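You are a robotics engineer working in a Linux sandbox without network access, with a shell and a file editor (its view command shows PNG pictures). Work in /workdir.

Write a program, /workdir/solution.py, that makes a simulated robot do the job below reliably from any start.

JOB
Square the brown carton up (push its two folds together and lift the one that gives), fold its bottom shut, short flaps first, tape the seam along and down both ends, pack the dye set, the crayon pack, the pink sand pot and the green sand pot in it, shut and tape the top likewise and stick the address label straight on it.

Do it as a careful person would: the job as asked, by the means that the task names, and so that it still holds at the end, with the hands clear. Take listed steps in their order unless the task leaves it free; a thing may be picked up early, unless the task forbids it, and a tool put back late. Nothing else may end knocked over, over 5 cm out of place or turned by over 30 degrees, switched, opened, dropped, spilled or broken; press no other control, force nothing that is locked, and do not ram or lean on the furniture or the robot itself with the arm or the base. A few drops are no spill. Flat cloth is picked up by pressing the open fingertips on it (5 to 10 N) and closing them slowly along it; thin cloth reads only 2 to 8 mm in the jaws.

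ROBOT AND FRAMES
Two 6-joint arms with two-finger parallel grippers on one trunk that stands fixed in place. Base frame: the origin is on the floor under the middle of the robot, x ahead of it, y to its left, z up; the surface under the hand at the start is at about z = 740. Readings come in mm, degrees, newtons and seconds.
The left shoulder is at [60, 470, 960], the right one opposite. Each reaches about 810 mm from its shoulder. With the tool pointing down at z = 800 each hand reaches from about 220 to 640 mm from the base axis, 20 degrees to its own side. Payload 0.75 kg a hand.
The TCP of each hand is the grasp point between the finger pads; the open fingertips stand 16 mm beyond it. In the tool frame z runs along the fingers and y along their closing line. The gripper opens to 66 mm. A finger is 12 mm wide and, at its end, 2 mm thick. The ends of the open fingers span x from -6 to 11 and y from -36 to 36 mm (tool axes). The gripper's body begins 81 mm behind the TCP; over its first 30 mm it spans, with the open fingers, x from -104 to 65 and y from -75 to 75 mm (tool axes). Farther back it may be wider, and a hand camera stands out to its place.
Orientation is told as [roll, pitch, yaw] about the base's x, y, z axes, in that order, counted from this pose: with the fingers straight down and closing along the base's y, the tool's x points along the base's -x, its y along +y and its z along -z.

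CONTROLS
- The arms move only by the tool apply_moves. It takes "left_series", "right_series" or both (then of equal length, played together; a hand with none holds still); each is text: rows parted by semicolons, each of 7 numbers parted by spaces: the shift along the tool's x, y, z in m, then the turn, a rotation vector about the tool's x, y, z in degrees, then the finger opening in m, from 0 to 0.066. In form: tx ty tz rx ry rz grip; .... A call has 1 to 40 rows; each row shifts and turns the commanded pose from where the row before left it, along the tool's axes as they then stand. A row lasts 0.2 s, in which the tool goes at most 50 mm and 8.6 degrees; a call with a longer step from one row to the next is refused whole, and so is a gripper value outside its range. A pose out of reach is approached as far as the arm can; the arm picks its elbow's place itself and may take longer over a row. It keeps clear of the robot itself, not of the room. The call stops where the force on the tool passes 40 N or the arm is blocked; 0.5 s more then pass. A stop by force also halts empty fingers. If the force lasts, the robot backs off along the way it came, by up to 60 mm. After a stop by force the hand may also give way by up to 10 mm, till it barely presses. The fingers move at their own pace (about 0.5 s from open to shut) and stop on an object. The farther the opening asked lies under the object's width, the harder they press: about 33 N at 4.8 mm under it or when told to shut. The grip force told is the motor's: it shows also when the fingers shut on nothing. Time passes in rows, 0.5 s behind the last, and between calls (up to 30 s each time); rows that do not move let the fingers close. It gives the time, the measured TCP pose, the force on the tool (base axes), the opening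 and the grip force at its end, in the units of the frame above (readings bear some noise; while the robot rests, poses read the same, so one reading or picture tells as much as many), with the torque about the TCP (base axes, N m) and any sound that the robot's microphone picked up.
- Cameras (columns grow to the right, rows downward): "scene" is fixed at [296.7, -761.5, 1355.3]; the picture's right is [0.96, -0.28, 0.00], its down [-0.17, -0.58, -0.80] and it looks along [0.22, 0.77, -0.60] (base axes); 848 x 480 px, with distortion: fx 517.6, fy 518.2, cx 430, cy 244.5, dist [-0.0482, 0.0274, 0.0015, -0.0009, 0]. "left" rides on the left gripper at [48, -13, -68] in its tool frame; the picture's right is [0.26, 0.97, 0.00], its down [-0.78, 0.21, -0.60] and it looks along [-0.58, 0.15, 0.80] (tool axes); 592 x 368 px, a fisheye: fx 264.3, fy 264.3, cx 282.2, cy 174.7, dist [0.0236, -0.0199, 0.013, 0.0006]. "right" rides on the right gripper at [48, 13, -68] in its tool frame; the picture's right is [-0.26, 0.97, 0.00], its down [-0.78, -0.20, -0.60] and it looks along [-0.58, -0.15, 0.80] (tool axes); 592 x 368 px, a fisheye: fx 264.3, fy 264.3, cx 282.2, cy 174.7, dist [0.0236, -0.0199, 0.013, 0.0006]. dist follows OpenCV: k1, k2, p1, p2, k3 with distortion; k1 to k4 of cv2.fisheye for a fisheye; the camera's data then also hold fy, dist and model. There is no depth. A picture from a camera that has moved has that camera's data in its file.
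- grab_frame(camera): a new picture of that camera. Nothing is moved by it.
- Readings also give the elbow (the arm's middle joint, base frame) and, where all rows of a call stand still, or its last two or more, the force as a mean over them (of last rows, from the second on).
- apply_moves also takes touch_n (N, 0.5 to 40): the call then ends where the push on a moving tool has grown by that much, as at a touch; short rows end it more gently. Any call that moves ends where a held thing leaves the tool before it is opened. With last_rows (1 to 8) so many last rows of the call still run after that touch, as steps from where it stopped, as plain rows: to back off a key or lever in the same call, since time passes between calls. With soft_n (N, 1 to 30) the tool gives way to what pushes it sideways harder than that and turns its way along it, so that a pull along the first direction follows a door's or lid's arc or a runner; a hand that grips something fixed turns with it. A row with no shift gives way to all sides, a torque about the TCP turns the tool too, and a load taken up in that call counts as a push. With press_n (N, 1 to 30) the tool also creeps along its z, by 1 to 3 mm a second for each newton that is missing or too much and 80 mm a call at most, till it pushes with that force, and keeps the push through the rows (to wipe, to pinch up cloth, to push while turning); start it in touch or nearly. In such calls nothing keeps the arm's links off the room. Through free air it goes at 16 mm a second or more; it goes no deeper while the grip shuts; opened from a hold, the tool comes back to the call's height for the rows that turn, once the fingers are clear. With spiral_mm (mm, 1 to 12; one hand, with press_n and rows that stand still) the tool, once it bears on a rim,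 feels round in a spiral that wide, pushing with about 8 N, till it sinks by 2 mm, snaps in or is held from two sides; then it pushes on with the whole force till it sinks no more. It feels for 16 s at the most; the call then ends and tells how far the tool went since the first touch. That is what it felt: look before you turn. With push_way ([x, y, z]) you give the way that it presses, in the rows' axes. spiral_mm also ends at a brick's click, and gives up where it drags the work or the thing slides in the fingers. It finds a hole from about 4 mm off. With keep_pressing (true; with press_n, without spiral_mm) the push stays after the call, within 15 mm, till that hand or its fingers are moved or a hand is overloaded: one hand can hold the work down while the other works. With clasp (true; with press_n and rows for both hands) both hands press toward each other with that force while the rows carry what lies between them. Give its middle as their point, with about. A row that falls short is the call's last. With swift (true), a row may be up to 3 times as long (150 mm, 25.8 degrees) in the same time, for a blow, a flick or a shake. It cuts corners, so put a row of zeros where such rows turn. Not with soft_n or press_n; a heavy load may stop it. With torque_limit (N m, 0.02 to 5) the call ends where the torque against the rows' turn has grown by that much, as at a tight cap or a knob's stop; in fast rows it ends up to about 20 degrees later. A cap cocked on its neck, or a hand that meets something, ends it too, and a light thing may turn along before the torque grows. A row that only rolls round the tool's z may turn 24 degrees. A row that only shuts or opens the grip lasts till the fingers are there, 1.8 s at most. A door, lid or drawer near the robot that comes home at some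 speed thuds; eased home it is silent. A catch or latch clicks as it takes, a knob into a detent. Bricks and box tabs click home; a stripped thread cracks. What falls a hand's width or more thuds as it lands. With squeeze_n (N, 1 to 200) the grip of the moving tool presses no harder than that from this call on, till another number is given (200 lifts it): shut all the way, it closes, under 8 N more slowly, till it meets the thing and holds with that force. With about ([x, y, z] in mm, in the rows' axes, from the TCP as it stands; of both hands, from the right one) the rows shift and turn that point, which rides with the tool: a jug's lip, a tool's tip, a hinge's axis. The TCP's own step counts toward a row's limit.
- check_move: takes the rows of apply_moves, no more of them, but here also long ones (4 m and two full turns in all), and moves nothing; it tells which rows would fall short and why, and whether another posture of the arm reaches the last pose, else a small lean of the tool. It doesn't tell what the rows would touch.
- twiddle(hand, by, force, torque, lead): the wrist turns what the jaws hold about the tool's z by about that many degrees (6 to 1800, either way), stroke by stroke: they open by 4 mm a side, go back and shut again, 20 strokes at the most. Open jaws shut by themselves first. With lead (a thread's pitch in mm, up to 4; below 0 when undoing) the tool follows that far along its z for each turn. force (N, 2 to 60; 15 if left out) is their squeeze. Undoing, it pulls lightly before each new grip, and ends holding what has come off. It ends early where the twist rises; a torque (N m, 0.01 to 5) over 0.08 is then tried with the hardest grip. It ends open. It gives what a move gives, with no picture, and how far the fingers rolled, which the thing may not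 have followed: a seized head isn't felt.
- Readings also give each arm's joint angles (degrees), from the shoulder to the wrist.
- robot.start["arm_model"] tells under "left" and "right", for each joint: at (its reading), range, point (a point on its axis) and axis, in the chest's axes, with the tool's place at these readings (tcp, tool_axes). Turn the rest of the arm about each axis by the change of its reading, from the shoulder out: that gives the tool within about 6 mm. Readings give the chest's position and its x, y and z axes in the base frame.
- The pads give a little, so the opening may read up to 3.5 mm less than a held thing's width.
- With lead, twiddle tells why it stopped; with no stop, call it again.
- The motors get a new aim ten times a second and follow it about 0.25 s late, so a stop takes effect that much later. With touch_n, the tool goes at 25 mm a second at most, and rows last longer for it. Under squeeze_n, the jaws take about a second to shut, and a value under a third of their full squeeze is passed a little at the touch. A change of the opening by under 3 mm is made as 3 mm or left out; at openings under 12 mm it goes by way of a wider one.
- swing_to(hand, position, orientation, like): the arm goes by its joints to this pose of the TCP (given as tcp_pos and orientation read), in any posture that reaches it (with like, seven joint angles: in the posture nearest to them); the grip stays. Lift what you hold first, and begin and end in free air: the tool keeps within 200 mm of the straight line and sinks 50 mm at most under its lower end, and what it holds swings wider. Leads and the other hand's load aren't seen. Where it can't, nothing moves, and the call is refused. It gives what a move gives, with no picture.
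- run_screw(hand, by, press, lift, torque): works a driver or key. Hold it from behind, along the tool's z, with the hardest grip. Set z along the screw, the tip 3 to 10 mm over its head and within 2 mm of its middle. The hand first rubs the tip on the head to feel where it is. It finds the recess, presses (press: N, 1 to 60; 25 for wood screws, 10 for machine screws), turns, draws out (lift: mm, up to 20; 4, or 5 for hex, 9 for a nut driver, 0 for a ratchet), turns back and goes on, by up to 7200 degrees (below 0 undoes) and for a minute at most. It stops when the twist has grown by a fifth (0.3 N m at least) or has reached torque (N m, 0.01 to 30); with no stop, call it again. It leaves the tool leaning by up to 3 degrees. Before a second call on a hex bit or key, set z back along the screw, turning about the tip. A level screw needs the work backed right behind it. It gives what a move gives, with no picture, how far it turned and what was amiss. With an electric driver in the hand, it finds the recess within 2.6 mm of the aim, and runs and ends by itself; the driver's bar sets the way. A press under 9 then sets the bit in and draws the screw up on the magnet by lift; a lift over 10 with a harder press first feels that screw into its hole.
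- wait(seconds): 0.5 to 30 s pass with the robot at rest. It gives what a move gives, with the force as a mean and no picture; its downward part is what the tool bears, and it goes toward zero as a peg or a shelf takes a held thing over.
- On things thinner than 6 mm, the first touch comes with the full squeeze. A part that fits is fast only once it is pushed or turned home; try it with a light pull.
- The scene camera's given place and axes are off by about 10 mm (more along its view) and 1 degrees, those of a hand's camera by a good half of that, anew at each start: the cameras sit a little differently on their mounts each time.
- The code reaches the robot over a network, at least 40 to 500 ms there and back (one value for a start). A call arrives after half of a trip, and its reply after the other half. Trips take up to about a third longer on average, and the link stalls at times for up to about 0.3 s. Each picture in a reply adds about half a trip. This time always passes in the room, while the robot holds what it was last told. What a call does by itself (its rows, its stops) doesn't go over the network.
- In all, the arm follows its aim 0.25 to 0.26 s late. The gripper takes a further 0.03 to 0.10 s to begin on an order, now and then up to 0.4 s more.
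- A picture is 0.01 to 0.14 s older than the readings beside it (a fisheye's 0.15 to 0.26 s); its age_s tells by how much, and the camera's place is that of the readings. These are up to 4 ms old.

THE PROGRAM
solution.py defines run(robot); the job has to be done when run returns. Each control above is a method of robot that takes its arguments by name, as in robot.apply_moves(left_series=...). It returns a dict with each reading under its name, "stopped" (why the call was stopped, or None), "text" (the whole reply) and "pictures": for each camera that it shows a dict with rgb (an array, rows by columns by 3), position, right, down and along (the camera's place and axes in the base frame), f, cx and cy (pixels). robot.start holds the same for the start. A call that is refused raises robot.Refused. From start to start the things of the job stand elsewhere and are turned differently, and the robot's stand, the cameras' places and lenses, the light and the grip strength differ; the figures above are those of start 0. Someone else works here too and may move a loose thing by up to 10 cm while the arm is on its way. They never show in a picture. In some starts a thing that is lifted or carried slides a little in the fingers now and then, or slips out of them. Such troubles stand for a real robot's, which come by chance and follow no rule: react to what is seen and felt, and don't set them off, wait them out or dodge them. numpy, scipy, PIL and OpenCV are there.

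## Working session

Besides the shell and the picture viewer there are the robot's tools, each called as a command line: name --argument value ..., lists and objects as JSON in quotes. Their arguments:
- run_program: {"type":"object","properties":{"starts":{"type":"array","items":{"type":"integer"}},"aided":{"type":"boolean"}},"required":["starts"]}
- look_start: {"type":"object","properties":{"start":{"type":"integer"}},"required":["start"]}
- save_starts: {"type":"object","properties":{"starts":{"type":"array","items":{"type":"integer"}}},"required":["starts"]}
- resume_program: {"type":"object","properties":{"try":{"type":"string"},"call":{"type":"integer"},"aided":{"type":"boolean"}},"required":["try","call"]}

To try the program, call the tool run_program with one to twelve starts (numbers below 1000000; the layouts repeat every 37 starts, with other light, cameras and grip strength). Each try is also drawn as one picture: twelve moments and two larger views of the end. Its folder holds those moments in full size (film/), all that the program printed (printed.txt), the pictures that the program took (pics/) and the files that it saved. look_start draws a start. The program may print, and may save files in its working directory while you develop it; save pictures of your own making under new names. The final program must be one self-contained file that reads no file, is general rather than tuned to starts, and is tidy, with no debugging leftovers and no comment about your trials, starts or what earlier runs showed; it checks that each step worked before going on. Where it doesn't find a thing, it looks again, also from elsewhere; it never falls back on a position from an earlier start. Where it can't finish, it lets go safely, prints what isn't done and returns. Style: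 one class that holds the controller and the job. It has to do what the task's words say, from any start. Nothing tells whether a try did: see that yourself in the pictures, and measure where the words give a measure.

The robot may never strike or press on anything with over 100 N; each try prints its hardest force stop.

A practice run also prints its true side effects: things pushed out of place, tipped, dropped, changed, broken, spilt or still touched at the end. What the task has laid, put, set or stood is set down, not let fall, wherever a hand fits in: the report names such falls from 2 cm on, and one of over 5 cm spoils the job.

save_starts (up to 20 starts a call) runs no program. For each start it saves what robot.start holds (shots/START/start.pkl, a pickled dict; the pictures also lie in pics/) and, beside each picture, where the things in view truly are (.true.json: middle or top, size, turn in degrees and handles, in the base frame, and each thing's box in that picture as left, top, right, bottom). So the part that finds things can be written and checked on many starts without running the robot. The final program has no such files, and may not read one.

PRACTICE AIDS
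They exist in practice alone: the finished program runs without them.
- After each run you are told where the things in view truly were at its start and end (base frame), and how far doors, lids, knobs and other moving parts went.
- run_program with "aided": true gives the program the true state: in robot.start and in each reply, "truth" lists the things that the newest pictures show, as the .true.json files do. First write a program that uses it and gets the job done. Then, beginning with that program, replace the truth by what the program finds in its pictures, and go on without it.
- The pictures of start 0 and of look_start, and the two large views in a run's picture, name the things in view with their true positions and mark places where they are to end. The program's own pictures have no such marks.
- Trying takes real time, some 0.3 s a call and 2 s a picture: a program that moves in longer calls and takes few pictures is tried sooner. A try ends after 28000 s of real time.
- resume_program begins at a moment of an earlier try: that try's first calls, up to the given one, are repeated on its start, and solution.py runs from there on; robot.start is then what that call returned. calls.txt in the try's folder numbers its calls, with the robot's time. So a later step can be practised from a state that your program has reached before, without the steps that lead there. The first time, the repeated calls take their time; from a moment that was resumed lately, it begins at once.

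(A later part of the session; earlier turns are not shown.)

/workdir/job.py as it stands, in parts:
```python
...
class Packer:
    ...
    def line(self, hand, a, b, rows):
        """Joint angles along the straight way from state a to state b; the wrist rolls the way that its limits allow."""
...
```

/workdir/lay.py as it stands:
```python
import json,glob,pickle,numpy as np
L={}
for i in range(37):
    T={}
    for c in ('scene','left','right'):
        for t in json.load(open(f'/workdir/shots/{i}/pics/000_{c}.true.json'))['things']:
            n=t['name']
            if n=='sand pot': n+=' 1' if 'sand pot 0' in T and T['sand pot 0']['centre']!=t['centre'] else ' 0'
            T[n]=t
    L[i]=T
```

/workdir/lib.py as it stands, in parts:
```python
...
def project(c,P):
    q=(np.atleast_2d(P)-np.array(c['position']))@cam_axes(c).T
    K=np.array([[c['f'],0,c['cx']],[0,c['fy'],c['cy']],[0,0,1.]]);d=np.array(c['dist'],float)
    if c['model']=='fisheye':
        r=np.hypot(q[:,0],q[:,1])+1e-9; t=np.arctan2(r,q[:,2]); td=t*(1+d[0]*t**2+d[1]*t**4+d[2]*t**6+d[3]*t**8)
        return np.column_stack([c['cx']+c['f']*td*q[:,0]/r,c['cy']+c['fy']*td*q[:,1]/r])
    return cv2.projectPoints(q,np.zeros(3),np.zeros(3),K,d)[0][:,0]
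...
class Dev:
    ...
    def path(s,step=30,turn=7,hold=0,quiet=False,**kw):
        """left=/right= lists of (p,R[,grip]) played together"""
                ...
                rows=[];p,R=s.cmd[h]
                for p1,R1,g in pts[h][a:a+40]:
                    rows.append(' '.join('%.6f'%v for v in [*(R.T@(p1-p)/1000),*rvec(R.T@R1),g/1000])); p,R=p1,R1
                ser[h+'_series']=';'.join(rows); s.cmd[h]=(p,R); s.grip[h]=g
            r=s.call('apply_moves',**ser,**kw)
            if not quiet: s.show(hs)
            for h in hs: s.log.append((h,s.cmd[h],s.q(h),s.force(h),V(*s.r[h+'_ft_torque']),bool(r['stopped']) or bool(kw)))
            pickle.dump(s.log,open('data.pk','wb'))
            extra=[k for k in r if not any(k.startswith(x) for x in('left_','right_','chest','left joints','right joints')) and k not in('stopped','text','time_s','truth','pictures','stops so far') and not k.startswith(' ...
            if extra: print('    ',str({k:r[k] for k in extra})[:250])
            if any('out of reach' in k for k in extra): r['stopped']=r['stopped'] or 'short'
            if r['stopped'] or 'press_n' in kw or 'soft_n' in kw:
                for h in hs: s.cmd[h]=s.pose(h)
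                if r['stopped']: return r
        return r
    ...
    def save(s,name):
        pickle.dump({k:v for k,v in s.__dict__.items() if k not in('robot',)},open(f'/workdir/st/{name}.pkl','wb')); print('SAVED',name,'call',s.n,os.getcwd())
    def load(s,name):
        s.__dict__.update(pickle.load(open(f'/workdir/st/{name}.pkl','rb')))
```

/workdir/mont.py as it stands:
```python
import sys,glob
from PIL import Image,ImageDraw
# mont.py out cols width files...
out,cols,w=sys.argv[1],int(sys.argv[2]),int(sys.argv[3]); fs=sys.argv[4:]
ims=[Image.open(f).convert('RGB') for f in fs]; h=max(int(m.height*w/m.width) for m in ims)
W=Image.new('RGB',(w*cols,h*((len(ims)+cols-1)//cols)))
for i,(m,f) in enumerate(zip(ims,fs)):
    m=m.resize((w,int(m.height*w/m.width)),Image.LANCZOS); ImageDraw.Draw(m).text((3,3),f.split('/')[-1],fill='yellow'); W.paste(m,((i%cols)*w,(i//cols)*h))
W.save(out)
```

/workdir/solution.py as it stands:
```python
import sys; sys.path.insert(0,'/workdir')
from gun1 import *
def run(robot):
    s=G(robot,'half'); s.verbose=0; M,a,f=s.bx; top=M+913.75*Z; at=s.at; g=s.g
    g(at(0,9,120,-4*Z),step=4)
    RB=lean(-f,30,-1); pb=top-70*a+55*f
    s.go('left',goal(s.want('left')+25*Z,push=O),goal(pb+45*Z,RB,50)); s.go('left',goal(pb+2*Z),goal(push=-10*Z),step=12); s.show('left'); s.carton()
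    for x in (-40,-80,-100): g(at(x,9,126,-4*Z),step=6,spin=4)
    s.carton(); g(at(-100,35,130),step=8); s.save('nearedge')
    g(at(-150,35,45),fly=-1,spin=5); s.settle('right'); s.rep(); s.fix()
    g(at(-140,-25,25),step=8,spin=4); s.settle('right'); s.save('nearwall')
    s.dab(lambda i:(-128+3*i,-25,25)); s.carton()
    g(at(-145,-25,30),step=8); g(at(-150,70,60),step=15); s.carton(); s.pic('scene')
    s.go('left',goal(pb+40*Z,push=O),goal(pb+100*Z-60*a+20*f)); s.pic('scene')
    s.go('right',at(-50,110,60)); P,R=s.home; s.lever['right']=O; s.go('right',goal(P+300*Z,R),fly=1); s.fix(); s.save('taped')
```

```bash
cd /workdir
cat > /tmp/t1.py <<'E'
import sys; sys.path.insert(0,'/workdir')
from lib import *
ims=[]
for i in (21,31,6,26,10,11,13,24,12,17,33,7):
    S=pickle.load(open(f'/workdir/shots/{i}/start.pkl','rb')); c=S['pictures']['scene']
    xs=np.arange(1000,100,-2.5); ys=np.arange(700,-800,-2.5); gy,gx=np.meshgrid(ys,xs)
    P=np.column_stack([gx.ravel(),gy.ravel(),np.full(gx.size,740.)]); uv=project(c,P).astype(np.float32)
    im=cv2.remap(c['rgb'],uv[:,0].reshape(gx.shape),uv[:,1].reshape(gx.shape),cv2.INTER_LINEAR)[...,::-1].copy()
    for x in range(200,1000,100): cv2.line(im,(0,int((1000-x)/2.5)),(600,int((1000-x)/2.5)),(255,255,0),1); cv2.putText(im,str(x),(0,int((1000-x)/2.5)),0,.35,(0,255,255))
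    for y in range(-600,700,200): cv2.line(im,(int((700-y)/2.5),0),(int((700-y)/2.5),400),(255,255,0),1); cv2.putText(im,str(y),(int((700-y)/2.5),355),0,.35,(0,255,255))
    cv2.putText(im,str(i),(560,20),0,.6,(0,0,255),2); ims.append(im)
cv2.imwrite('/workdir/v/a.png',np.vstack([np.hstack(ims[k:k+3]) for k in range(0,12,3)]))
E
python3 /tmp/t1.py
```

```text
(no output)
```

View /workdir/v/a.png

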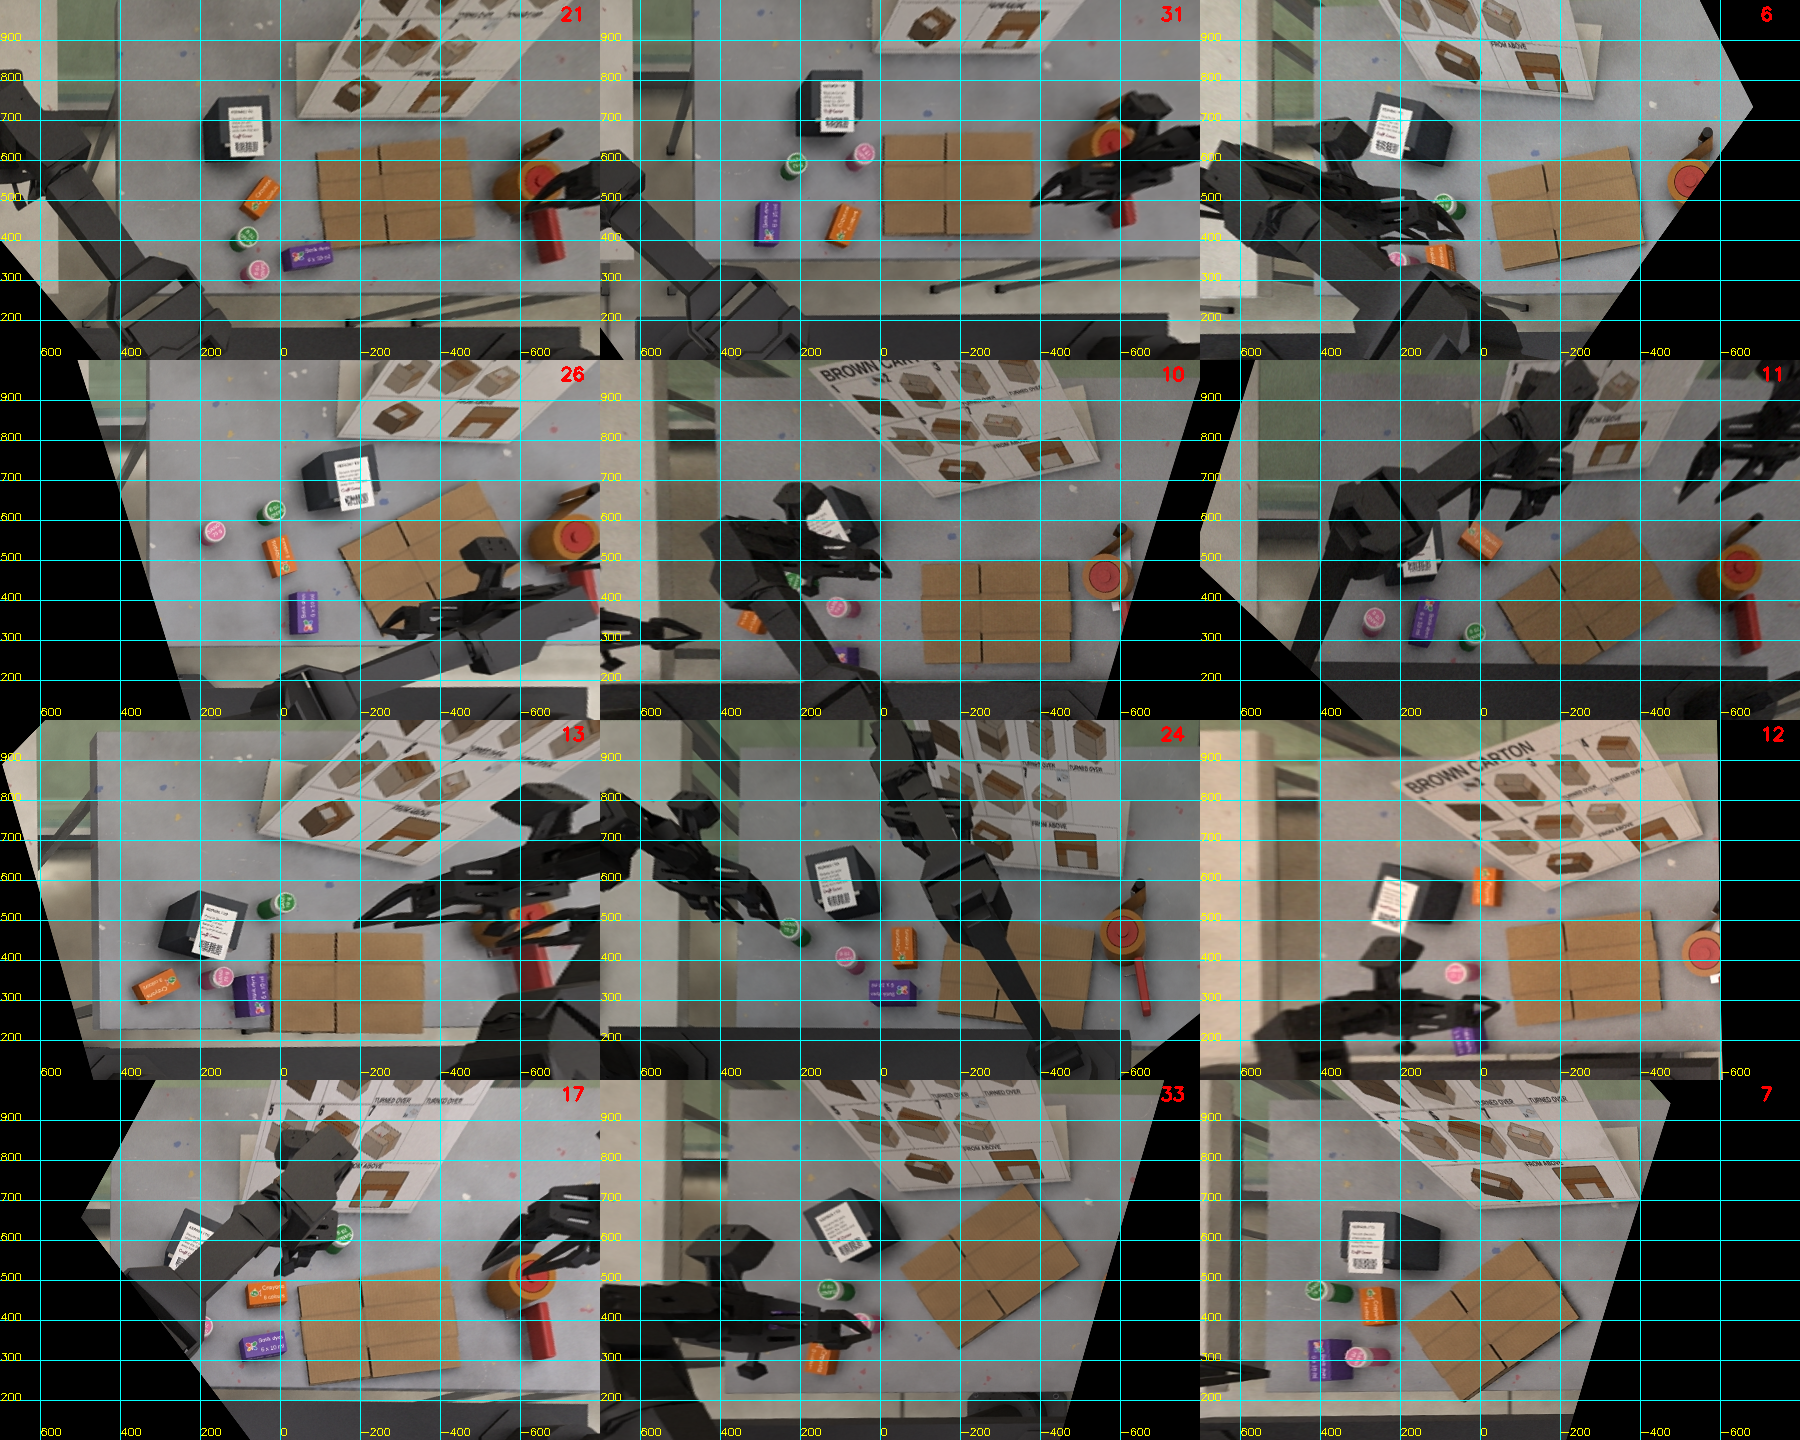

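```bash
cd /workdir && for n in 025 027 029 030 032 035 036 037 054; do echo "=== $n"; grep -v '^import\|^from\|^def run' runs/${n}_start9/solution.py | cut -c1-260; done
```

```text
=== 025
    s=Ctl(robot); square(s); s.pic('scene'); s.save('open')
    standup(s)
    s.pic('scene')
    s.by('right',-6*Z,step=4); s.carton(); s.save('held')
    s.go('right',g=50); s.by('right',60*Z); s.carton(); s.pic('scene'); s.save('standing')
    for t in s.T.values():
        if 'carton' in t['name']: print({k:v for k,v in t.items() if k not in('box','moves','shut_open','handles')})
=== 027
    s=Ctl(robot); s.load('held'); B,a,f=geo(s); print(B,a,f)
    def wp(th,r,out,z):
        t=np.radians(th); d=-np.cos(t)*a-np.sin(t)*f; n=-np.sin(t)*a+np.cos(t)*f
        R=frame(tilt(rot(Z,max(0,th-90)*.8)@a,50),x=-Z)
        return W(tool(B+r*d+out*n+z*Z,R),R,0)
    s.move(left=[wp(45,110,60,1010),wp(45,110,30,885)],quiet=True)
    th=45
    for top,hold in((120,10),(140,2),(140,10),(160,10)):
        s.move(left=[wp(t,110,8,885) for t in np.arange(th,top+1,5)],step=15,quiet=True); s.carton()
        s.call('wait',seconds=hold)
        th=int(ang(s,'left wall')*.45)
        s.move(left=[wp(t,110,12,885) for t in np.arange(top,th-1,-10)],step=25,quiet=True); s.carton()
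        s.call('wait',seconds=2); s.carton()
    s.save('over'); s.pic('left')
=== 029
    s=Ctl(robot); s.load('held'); M,a,f=back(s); print(M,a,f)
    s.go('right',g=25,hold=2); s.by('right',75*a); s.go('right',g=0,hold=2); s.carton()
    p,R=s.want['right']; Q=rot(Z,-45-s.T['brown carton']['yaw']); M2=V(400,-150,0)
    s.move(right=[W(p+3*Z),W(M2+Q@(p-M)+3*Z,Q@R),W(M2+Q@(p-M)-2*Z)],turn=4,step=15); s.carton()
    M,a,f=back(s); print(M,a,f); s.save('diag')
    hl=M-110*a+908*Z; R=best(s,'left',hl,tilt(a,50),Z)
    w=lambda ph,r,off,lat: flapW(s,'left',hl+lat*f,-a,ph,r,off,R,56)
    s.move(left=[w(0,130,110,28),w(0,60,100,28)],quiet=True)
    s.move(left=[w(0,60,20,28)],step=12); s.settle('left'); s.carton()
    for ph,r,lat in((0,60,28),(10,60,28),(20,58,28),(35,55,25),(50,50,15),(70,45,5),(90,40,0),(105,38,0)):
        s.move(left=w(ph,r,7,lat),step=8); s.carton()
    s.pic('left'); s.pic('scene'); s.save('lshort')
=== 030
    s=Ctl(robot); s.load('lshort'); M,a,f=back(s); print(M,a,f)
    hl=M-110*a+908*Z; R=s.want['left'][1]
    w=lambda ph,r,off,lat: flapW(s,'left',hl+lat*f,-a,ph,r,off,R,56)
    s.move(left=[w(70,50,7,15),w(20,60,15,15),w(0,70,15,15)],step=10); s.carton()
    s.call('wait',seconds=2); s.carton(); s.show(['left'])
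    for ph in (40,55,70,85,100,115):
        s.move(left=w(ph,55,7,10),step=8,hold=3); s.carton()
    s.call('wait',seconds=10); s.carton(); s.show(['left'])
    for ph in (95,80,65,50,35,10):
        s.move(left=w(ph,55,7,10),step=8,hold=3); s.carton()
    s.by('left',60*Z-40*a); s.carton(); s.call('wait',seconds=5); s.carton(); s.save('lset')
=== 032
    s=Ctl(robot); s.load('lset'); M,a,f=back(s); print(M,a,f)
    s.by('left',60*Y+30*Z,quiet=True)
    s.go('right',g=25,hold=2); s.by('right',60*a); s.go('right',g=0,hold=2); s.carton()
    carry(s,'right',V(380,-135,0),-45); s.pic('scene')
    closerest(s,908); s.pic('scene'); s.save('closed')
=== 035
    s=Ctl(robot); s.load('shorts'); M,a,f=back(s); print(M,a,f); zh=908
    hr=M+110*a+zh*Z+25*f; RR=frame(tilt(f,10),x=-f)
    wr=lambda ph,r=45,off=6: flapW(s,'right',hr,a,ph,r,off,RR,0)
    s.move(right=[W(s.want['right'][0]+20*Z),wr(50,110),wr(90,45,35)],quiet=True); s.settle('right')
    for ph in (100,115,130,145,160):
        s.move(right=wr(ph),step=8); s.carton()
    s.pic('right')
    for i in range(3): s.call('wait',seconds=5); s.carton(); s.show(['right'])
    s.move(right=[wr(130),wr(100),wr(80,50,40)],step=15); s.carton()
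    s.call('wait',seconds=5); s.carton()
    s.move(right=wr(60,110,10),step=15); s.carton(); s.save('rover')
=== 036
    s=Ctl(robot); s.load('rover'); M,a,f=back(s); print(M,a,f); zh=908
    s.go('left',g=50,hold=1,quiet=True); s.by('left',60*Z-130*a,quiet=True); s.carton()
    overbend(s,'right',-1,zh); s.save('bothover')
    s.by('right',-100*f+30*Z,quiet=True)
    longflaps(s,zh); s.pic('scene'); s.save('closed')
=== 037
    s=Ctl(robot); s.load('bothover'); zh=908
    turnbox(s,zh,V(385,-140,0),-10)
    longflaps(s,zh); s.pic('scene'); s.save('closed')
=== 054
    s=Ctl(robot); s.load('bothover'); zh=908
    longflaps2(s,zh); s.save('closed45'); need(s,'front bottom flap',87); need(s,'back bottom flap',87)
    pickgun(s); s.move(right=W(s.want['right'][0]+120*Z)); g=Gun(s); at=g.at; a=g.a
    s.move(right=[at(170,70,70,y=-80),at(130,45,100)],step=25,turn=5); s.settle('right'); s.pic('scene'); g.box(); g.fix(); g.rep(); s.save('gun45')
    s.move(right=[at(150,20,120),at(145,-55,150)],step=12,turn=4); g.fix(); s.move(right=at(138,-55,150),step=8); g.rep(); s.save('farwall')
    s.move(right=at(126,-55,150),step=3); g.rep(0)
    for F in (2,4,6): s.move(right=at(126,-55,150,F=-F*a),step=4); g.rep(0)
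    for z in (-40,-25,-10,0):
        s.move(right=at(126,z,150),step=4); g.rep(0)
    s.carton(); s.pic('scene')
    s.move(right=at(135,15,125,F=0*Z),step=4); g.rep(0)
    s.move(right=at(105,25,110),step=4); g.rep(0)
    s.move(right=at(105,12,110,F=-5*Z),step=4); g.rep(0)
    s.move(right=at(50,12,110,F=-5*Z),step=4); g.rep()
```

```bash
cd /workdir && for n in 025 029 030 035 036; do echo "=== $n"; grep -v '^{' runs/${n}_start9/log.txt | sed -e 's/eo=\[[^]]*\]//' -e 's/  */ /g' | grep carton | cut -c1-150 | head -18; done; python3 mont.py v/a.png 3 600 runs/025_start9/pics/*scene.png runs/029_start9/pics/*.png runs/036_start9/pics/*scene.png; ls runs/025_start9/pics runs/029_start9/pics
```

```text
=== 025
 carton [437.0, -59.0, 742.0] -93.0 0 bbf=0 bw=168 fbf=0 ftf=0 lbf=0 ltf=0 lw=12 rbf=-0 rtf=-0 rw=12
 carton [440.0, -54.0, 742.0] -93.0 0 bbf=0 btf=0 bw=85 fbf=0 ftf=0 lbf=0 ltf=0 lw=95 rbf=-0 rtf=-0 rw=95
 carton [440.0, -56.0, 742.0] -93.0 0 bbf=0 btf=0 bw=135 fbf=0 ftf=0 lbf=0 ltf=0 lw=45 rbf=-0 rtf=-0 rw=45
 carton [425.0, -21.0, 784.0] -94.0 21 bbf=-8 btf=0 bw=161 fbf=0 ftf=3 lbf=0 ltf=-1 lw=19 rbf=-0 rtf=-0 rw=45
 carton [365.0, -61.0, 838.0] -95.0 48 bbf=-2 btf=0 bw=131 fbf=0 ftf=1 lbf=0 ltf=-1 lw=49 rbf=-0 rtf=-0 rw=45
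 carton [355.0, -60.0, 862.0] -95.0 68 bbf=-2 btf=0 bw=131 fbf=0 ftf=1 lbf=0 ltf=-1 lw=49 rbf=-0 rtf=-0 rw=45
 carton [360.0, -41.0, 864.0] -96.0 90 bbf=2 btf=0 bw=135 fbf=0 ftf=1 lbf=0 ltf=-1 lw=45 rbf=-0 rtf=-0 rw=45
 carton [360.0, -41.0, 864.0] -96.0 90 bbf=2 btf=0 bw=135 fbf=0 ftf=1 lbf=0 ltf=-1 lw=45 rbf=-0 rtf=-0 rw=45
=== 029
 carton [355.0, -42.0, 864.0] -95.0 90 bbf=1 btf=0 bw=135 fbf=0 ftf=1 lbf=0 ltf=-1 lw=45 rbf=-0 rtf=1 rw=45
 carton [303.0, -107.0, 864.0] -45.0 90 bbf=-0 btf=0 bw=135 fbf=0 ftf=1 lbf=0 ltf=-1 lw=45 rbf=-0 rtf=1 rw=45
 carton [326.0, -187.0, 864.0] -44.0 90 bbf=-0 btf=0 bw=104 fbf=0 ftf=1 lbf=5 ltf=-1 lw=76 rbf=-0 rtf=1 rw=76
 carton [336.0, -201.0, 864.0] -44.0 90 bbf=-0 btf=0 bw=98 fbf=0 ftf=1 lbf=5 ltf=-1 lw=82 rbf=-0 rtf=1 rw=82
 carton [342.0, -209.0, 864.0] -43.0 90 bbf=-0 btf=0 bw=94 fbf=0 ftf=1 lbf=9 ltf=-1 lw=86 rbf=-0 rtf=1 rw=86
 carton [346.0, -214.0, 864.0] -43.0 90 bbf=-0 btf=0 bw=94 fbf=0 ftf=1 lbf=13 ltf=-1 lw=86 rbf=-0 rtf=1 rw=86
 carton [346.0, -214.0, 864.0] -43.0 90 bbf=-0 btf=0 bw=94 fbf=0 ftf=1 lbf=24 ltf=-1 lw=86 rbf=-0 rtf=1 rw=86
 carton [347.0, -215.0, 864.0] -43.0 90 bbf=-0 btf=0 bw=94 fbf=0 ftf=1 lbf=38 ltf=-1 lw=86 rbf=-0 rtf=1 rw=86
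 carton [347.0, -215.0, 864.0] -43.0 90 bbf=-1 btf=-0 bw=94 fbf=-2 ftf=1 lbf=54 ltf=-1 lw=86 rbf=-0 rtf=1 rw=86
 carton [346.0, -215.0, 864.0] -43.0 90 bbf=-1 btf=-0 bw=94 fbf=-3 ftf=1 lbf=66 ltf=-1 lw=86 rbf=-0 rtf=1 rw=86
 carton [346.0, -215.0, 864.0] -43.0 90 bbf=-1 btf=-0 bw=94 fbf=-4 ftf=1 lbf=70 ltf=-1 lw=86 rbf=-0 rtf=1 rw=86
=== 030
 carton [340.0, -207.0, 864.0] -44.0 90 bbf=-1 btf=0 bw=96 fbf=-2 ftf=1 lbf=44 ltf=-1 lw=84 rbf=-0 rtf=1 rw=84
 carton [339.0, -207.0, 864.0] -44.0 90 bbf=-1 btf=0 bw=96 fbf=-2 ftf=1 lbf=44 ltf=-1 lw=84 rbf=-0 rtf=1 rw=84
 carton [339.0, -206.0, 864.0] -44.0 90 bbf=-1 btf=0 bw=96 fbf=-3 ftf=1 lbf=44 ltf=-1 lw=84 rbf=-0 rtf=1 rw=84
 carton [343.0, -211.0, 864.0] -43.0 90 bbf=-1 btf=0 bw=95 fbf=-2 ftf=1 lbf=54 ltf=-1 lw=85 rbf=-0 rtf=1 rw=85
 carton [345.0, -213.0, 864.0] -43.0 90 bbf=-1 btf=0 bw=94 fbf=-2 ftf=1 lbf=65 ltf=-1 lw=86 rbf=-0 rtf=1 rw=86
 carton [346.0, -215.0, 864.0] -43.0 90 bbf=-1 btf=0 bw=93 fbf=-2 ftf=1 lbf=77 ltf=-1 lw=87 rbf=-0 rtf=1 rw=87
 carton [346.0, -215.0, 864.0] -43.0 90 bbf=-1 btf=0 bw=93 fbf=-2 ftf=1 lbf=93 ltf=-1 lw=87 rbf=-0 rtf=1 rw=87
 carton [346.0, -215.0, 864.0] -43.0 90 bbf=-1 btf=0 bw=93 fbf=-2 ftf=1 lbf=104 ltf=-1 lw=87 rbf=-0 rtf=1 rw=87
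 carton [346.0, -214.0, 864.0] -43.0 90 bbf=-1 btf=0 bw=93 fbf=-2 ftf=1 lbf=107 ltf=-1 lw=87 rbf=-0 rtf=1 rw=87
 carton [345.0, -213.0, 864.0] -44.0 90 bbf=-1 btf=0 bw=93 fbf=-2 ftf=1 lbf=99 ltf=-1 lw=87 rbf=-0 rtf=1 rw=87
 carton [344.0, -212.0, 864.0] -44.0 90 bbf=-1 btf=0 bw=93 fbf=-2 ftf=1 lbf=86 ltf=-1 lw=87 rbf=-0 rtf=1 rw=87
 carton [344.0, -212.0, 864.0] -44.0 90 bbf=-1 btf=0 bw=93 fbf=-2 ftf=1 lbf=86 ltf=-1 lw=87 rbf=-0 rtf=1 rw=87
 carton [344.0, -212.0, 864.0] -44.0 90 bbf=-1 btf=0 bw=93 fbf=-2 ftf=1 lbf=86 ltf=-1 lw=87 rbf=-0 rtf=1 rw=87
 carton [344.0, -212.0, 864.0] -44.0 90 bbf=-1 btf=0 bw=93 fbf=-2 ftf=1 lbf=86 ltf=-1 lw=87 rbf=-0 rtf=1 rw=87
 carton [344.0, -211.0, 864.0] -44.0 90 bbf=-1 btf=0 bw=93 fbf=-2 ftf=1 lbf=77 ltf=-1 lw=87 rbf=-0 rtf=1 rw=87
 carton [343.0, -211.0, 864.0] -44.0 90 bbf=-1 btf=0 bw=93 fbf=-2 ftf=1 lbf=77 ltf=-1 lw=87 rbf=-0 rtf=1 rw=87
 carton [343.0, -211.0, 864.0] -44.0 90 bbf=-1 btf=0 bw=93 fbf=-2 ftf=1 lbf=76 ltf=-1 lw=87 rbf=-0 rtf=1 rw=87
=== 035
 carton [305.0, -183.0, 864.0] -48.0 90 bbf=1 btf=1 bw=93 fbf=-1 ftf=-0 lbf=63 ltf=-1 lw=87 rbf=105 rtf=1 rw=87
 carton [305.0, -183.0, 864.0] -47.0 90 bbf=1 btf=1 bw=93 fbf=-1 ftf=-0 lbf=63 ltf=-1 lw=87 rbf=105 rtf=1 rw=87
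 carton [305.0, -183.0, 865.0] -47.0 90 bbf=1 btf=1 bw=93 fbf=-1 ftf=-0 lbf=63 ltf=-1 lw=87 rbf=118 rtf=1 rw=87
 carton [305.0, -183.0, 865.0] -47.0 90 bbf=1 btf=1 bw=93 fbf=-1 ftf=-0 lbf=63 ltf=-1 lw=87 rbf=132 rtf=1 rw=87
 carton [305.0, -182.0, 865.0] -47.0 90 bbf=1 btf=1 bw=93 fbf=-1 ftf=-0 lbf=63 ltf=-1 lw=87 rbf=143 rtf=1 rw=87
 carton [305.0, -182.0, 865.0] -47.0 90 bbf=1 btf=1 bw=93 fbf=-1 ftf=-0 lbf=63 ltf=-1 lw=87 rbf=146 rtf=1 rw=87
 carton [305.0, -182.0, 865.0] -47.0 90 bbf=1 btf=1 bw=93 fbf=-1 ftf=-0 lbf=63 ltf=-1 lw=87 rbf=147 rtf=1 rw=87
 carton [305.0, -183.0, 865.0] -47.0 90 bbf=1 btf=1 bw=93 fbf=-1 ftf=-0 lbf=63 ltf=-1 lw=87 rbf=147 rtf=1 rw=87
 carton [305.0, -182.0, 865.0] -47.0 90 bbf=1 btf=1 bw=93 fbf=-1 ftf=-0 lbf=63 ltf=-1 lw=87 rbf=122 rtf=1 rw=87
 carton [304.0, -182.0, 864.0] -48.0 89 bbf=1 btf=1 bw=93 fbf=-1 ftf=-0 lbf=63 ltf=-1 lw=87 rbf=122 rtf=1 rw=87
 carton [304.0, -182.0, 864.0] -48.0 89 bbf=1 btf=1 bw=93 fbf=-1 ftf=-0 lbf=63 ltf=-1 lw=87 rbf=122 rtf=1 rw=87
=== 036
 carton [305.0, -181.0, 864.0] -48.0 90 bbf=1 btf=1 bw=93 fbf=-1 ftf=-0 lbf=63 ltf=-1 lw=87 rbf=122 rtf=1 rw=87
 carton [305.0, -182.0, 864.0] -48.0 90 bbf=1 btf=1 bw=93 fbf=-1 ftf=-0 lbf=82 ltf=-1 lw=87 rbf=108 rtf=1 rw=87
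 carton [305.0, -181.0, 864.0] -48.0 90 bbf=1 btf=1 bw=93 fbf=-1 ftf=-0 lbf=107 ltf=-1 lw=87 rbf=92 rtf=1 rw=87
 carton [305.0, -181.0, 864.0] -48.0 90 bbf=1 btf=1 bw=93 fbf=-1 ftf=-0 lbf=131 ltf=-1 lw=87 rbf=92 rtf=1 rw=87
 carton [293.0, -162.0, 864.0] -46.0 90 bbf=1 btf=1 bw=93 fbf=-1 ftf=-0 lbf=133 ltf=-1 lw=87 rbf=92 rtf=1 rw=87
 carton [293.0, -161.0, 864.0] -46.0 90 bbf=1 btf=1 bw=93 fbf=-1 ftf=-0 lbf=133 ltf=-1 lw=87 rbf=92 rtf=1 rw=87
 carton [293.0, -161.0, 864.0] -46.0 90 bbf=1 btf=1 bw=93 fbf=-1 ftf=0 lbf=91 ltf=-1 lw=87 rbf=92 rtf=1 rw=87
 carton [281.0, -171.0, 864.0] -46.0 90 bbf=1 btf=1 bw=93 fbf=-1 ftf=1 lbf=91 ltf=-1 lw=87 rbf=92 rtf=1 rw=87
 carton [280.0, -169.0, 867.0] -47.0 91 bbf=3 btf=1 bw=93 fbf=6 ftf=1 lbf=91 ltf=-1 lw=87 rbf=92 rtf=1 rw=87
 carton [291.0, -166.0, 873.0] -46.0 94 bbf=6 btf=1 bw=93 fbf=9 ftf=1 lbf=91 ltf=-1 lw=87 rbf=92 rtf=1 rw=87
 carton [305.0, -158.0, 872.0] -45.0 93 bbf=7 btf=5 bw=93 fbf=13 ftf=1 lbf=91 ltf=-1 lw=87 rbf=92 rtf=1 rw=87
 carton [318.0, -150.0, 865.0] -44.0 91 bbf=8 btf=8 bw=93 fbf=13 ftf=1 lbf=91 ltf=-1 lw=87 rbf=92 rtf=1 rw=87
 carton [326.0, -144.0, 865.0] -44.0 91 bbf=9 btf=8 bw=93 fbf=4 ftf=0 lbf=91 ltf=-1 lw=87 rbf=92 rtf=1 rw=87
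 carton [334.0, -153.0, 864.0] -40.0 90 bbf=7 btf=2 bw=93 fbf=2 ftf=1 lbf=91 ltf=-1 lw=87 rbf=91 rtf=1 rw=87
 carton [335.0, -151.0, 864.0] -35.0 88 bbf=7 btf=1 bw=93 fbf=2 ftf=-0 lbf=91 ltf=-1 lw=87 rbf=89 rtf=1 rw=87
 carton [337.0, -151.0, 864.0] -35.0 87 bbf=12 btf=1 bw=93 fbf=2 ftf=-1 lbf=91 ltf=-1 lw=87 rbf=89 rtf=1 rw=87
 carton [337.0, -152.0, 864.0] -36.0 88 bbf=34 btf=1 bw=93 fbf=2 ftf=2 lbf=91 ltf=-1 lw=87 rbf=89 rtf=1 rw=87
 carton [336.0, -153.0, 864.0] -36.0 89 bbf=50 btf=1 bw=93 fbf=2 ftf=5 lbf=91 ltf=-1 lw=87 rbf=89 rtf=1 rw=87
runs/025_start9/pics:
000_left.json
000_left.png
000_right.json
000_right.png
000_scene.json
000_scene.png
021_scene.json
021_scene.png
030_scene.json
030_scene.png

runs/029_start9/pics:
054_left.json
054_left.png
055_scene.json
055_scene.png
```

View /workdir/v/a.png

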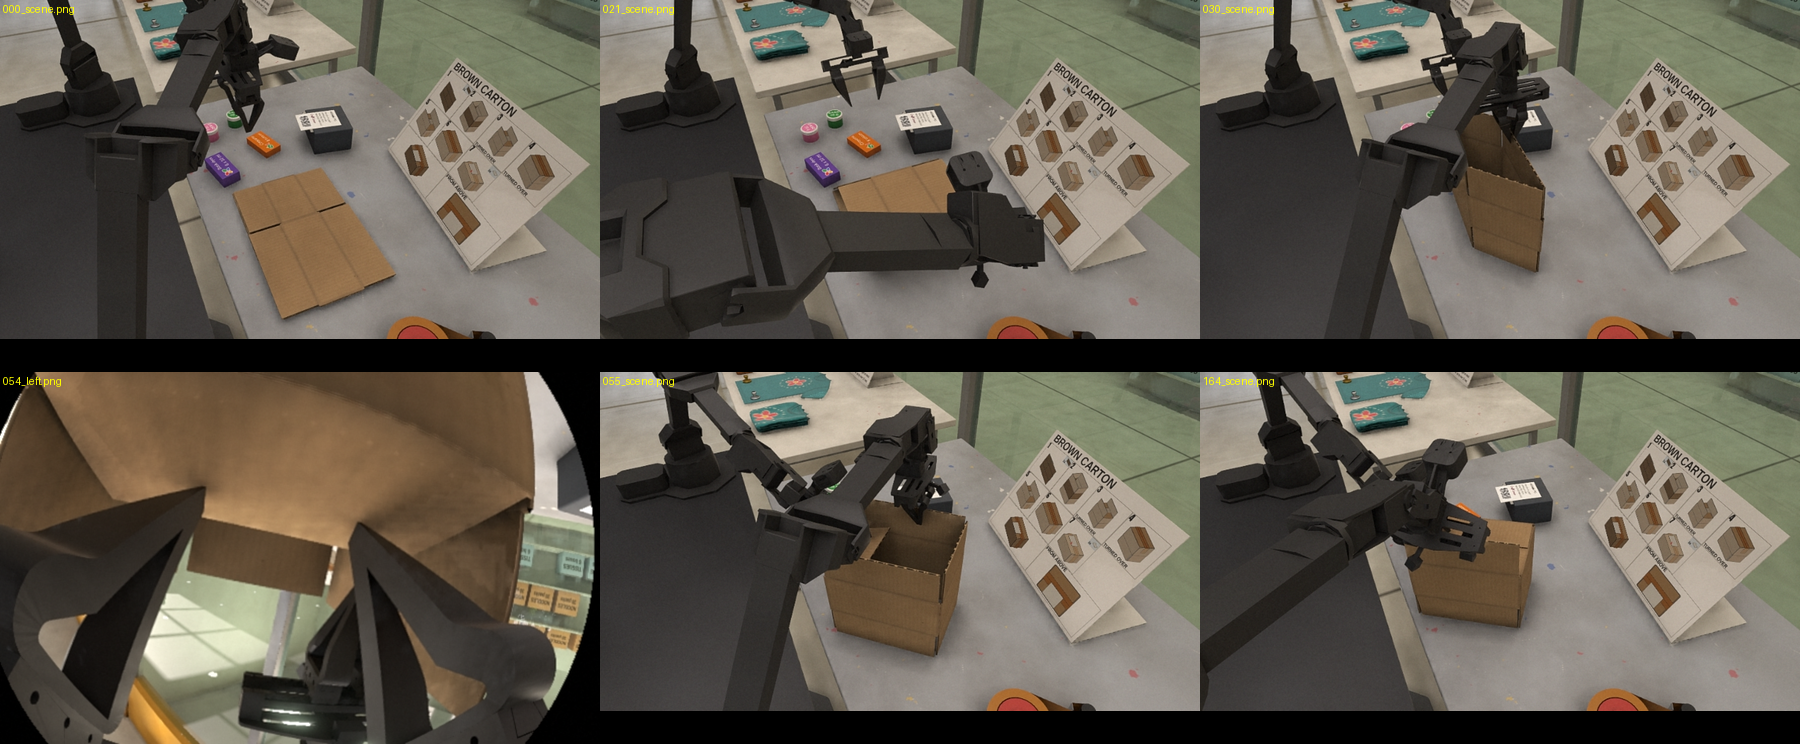

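```bash
cd /workdir && grep -v '^import\|^from\|^def run' runs/056_start9/solution.py | cut -c1-330; python3 - <<'E'
import pickle,numpy as np
np.set_printoptions(precision=0,suppress=True,linewidth=200)
for h in('left','right'):
    A=np.array([np.r_[(S:=pickle.load(open(f'shots/{i}/start.pkl','rb')))[h+'_tcp_pos'],S[h+'_orientation'],S[h+'_grip_width']] for i in range(37)]); print(h,A.min(0),A.max(0))
c=S['pictures']['left']; print({k:v for k,v in c.items() if k!='rgb'})
from lay import *
for k in ('brown carton','brown carton inside','dye set','sand pot 0','address label','label feeder'): print(L[9][k])
E
```

```text
def camat(c0,h,p,R):
    c=dict(c0); o,r,al=CAM[h]; r=unit(r); al=unit(al-r*(al@r)); c.update(position=p+R@o,right=R@r,along=R@al,down=R@np.cross(al,r)); return c
    s=Ctl(robot); C,a=s.C(); C[2]=745; b=np.cross(Z,a); P=np.array([C+x*a+y*b for x in(-110,260) for y in(-122,122)]); rng=np.random.default_rng(1)
    park={'left':W(V(330,420,1080),ori([0,0,0])),'right':W(V(330,-480,1080),ori([0,0,0]))}
    s.fly(**park,quiet=True)
    for h in H:
        sg=1 if h=='left' else -1; c0=robot.start['pictures'][h]; L=[]
        while len(L)<16:
            p=V(rng.uniform(250,520),sg*rng.uniform(-220,400),rng.uniform(870,1120)); z=tilt(rot(Z,rng.uniform(0,360))@X,rng.uniform(0,55)); R=frame(z,x=rot(Z,rng.uniform(0,360))@X)
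            q=ik(h,p,R)
            if q is None or q[2]<30 or q[4]<20 or q[4]>120 or abs(q[5])>160 or abs(q[3])>100 or q[1]<-60: continue
            w=fk(h,q)[3]
            if w[0]<215 or max((p+R@V(x,0,-120))[0] for x in(-112,65))>560: continue
            uv=project(camat(c0,h,p,R),P); d=np.hypot(uv[:,0]-290,uv[:,1]-180)
            if d.max()>260 or uv[:,1].min()<8 or uv[:,1].max()>340 or uv[:,1].mean()>190: continue
            L.append((p,R,q))
        q=s.qw[h]
        while L:
            i=min(range(len(L)),key=lambda i:np.abs((L[i][2]-q)*V(2,2,2,1,1,1)).max()); p,R,q=L.pop(i)
            s.fly(**{h:W(p,R)},sign=1,quiet=True); s.pic(h)
        s.fly(**{h:park[h]},sign=1,quiet=True)
    s.carton()
left [264.  21. 972.  -1.   0.  -0.  66.] [ 440.  724. 1077.    1.    1.    0.   66.]
right [ 263. -361.  974.   -1.    0.    0.   66.] [ 448.  -25. 1076.   -0.    1.    0.   66.]
{'position': array([ 227.,   75., 1137.]), 'right': array([-0.,  1.,  0.]), 'down': array([1., 0., 1.]), 'along': array([ 1.,  0., -1.]), 'f': 264.3, 'cx': 282.2, 'cy': 174.7, 'fy': 264.3, 'dist': array([ 0., -0.,  0.,  0.]), 'model': 'fisheye', 'age_s': 0.177}
{'name': 'brown carton', 'centre': [437.0, -64.0, 742.0], 'size': [220.0, 96.0, 4.0], 'yaw': -93.0, 'tilt': 0, 'foot_top_z': [740.0, 743.0]}
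{'name': 'brown carton inside', 'top': [395.0, -62.0, 818.0], 'size': [208.0, 138.0], 'yaw': -93.0}
{'name': 'dye set', 'centre': [321.0, 134.0, 756.0], 'size': [100.0, 50.0, 32.0], 'yaw': 102.0, 'tilt': 0, 'foot_top_z': [740.0, 772.0], 'box': [365, -50, 469, 43]}
{'name': 'sand pot', 'centre': [335.0, 304.0, 759.0], 'size': [50.0, 50.0, 38.0], 'yaw': -78.0, 'tilt': 0, 'foot_top_z': [740.0, 778.0], 'box': [483, -31, 545, 33]}
{'name': 'address label', 'centre': [611.0, 151.0, 815.0], 'size': [76.0, 114.0, 0.0], 'yaw': -103.0, 'tilt': 0, 'foot_top_z': [814.0, 816.0]}Traceback (most recent call last):
  File "<stdin>", line 7, in <module>
KeyError: 'label feeder'
```

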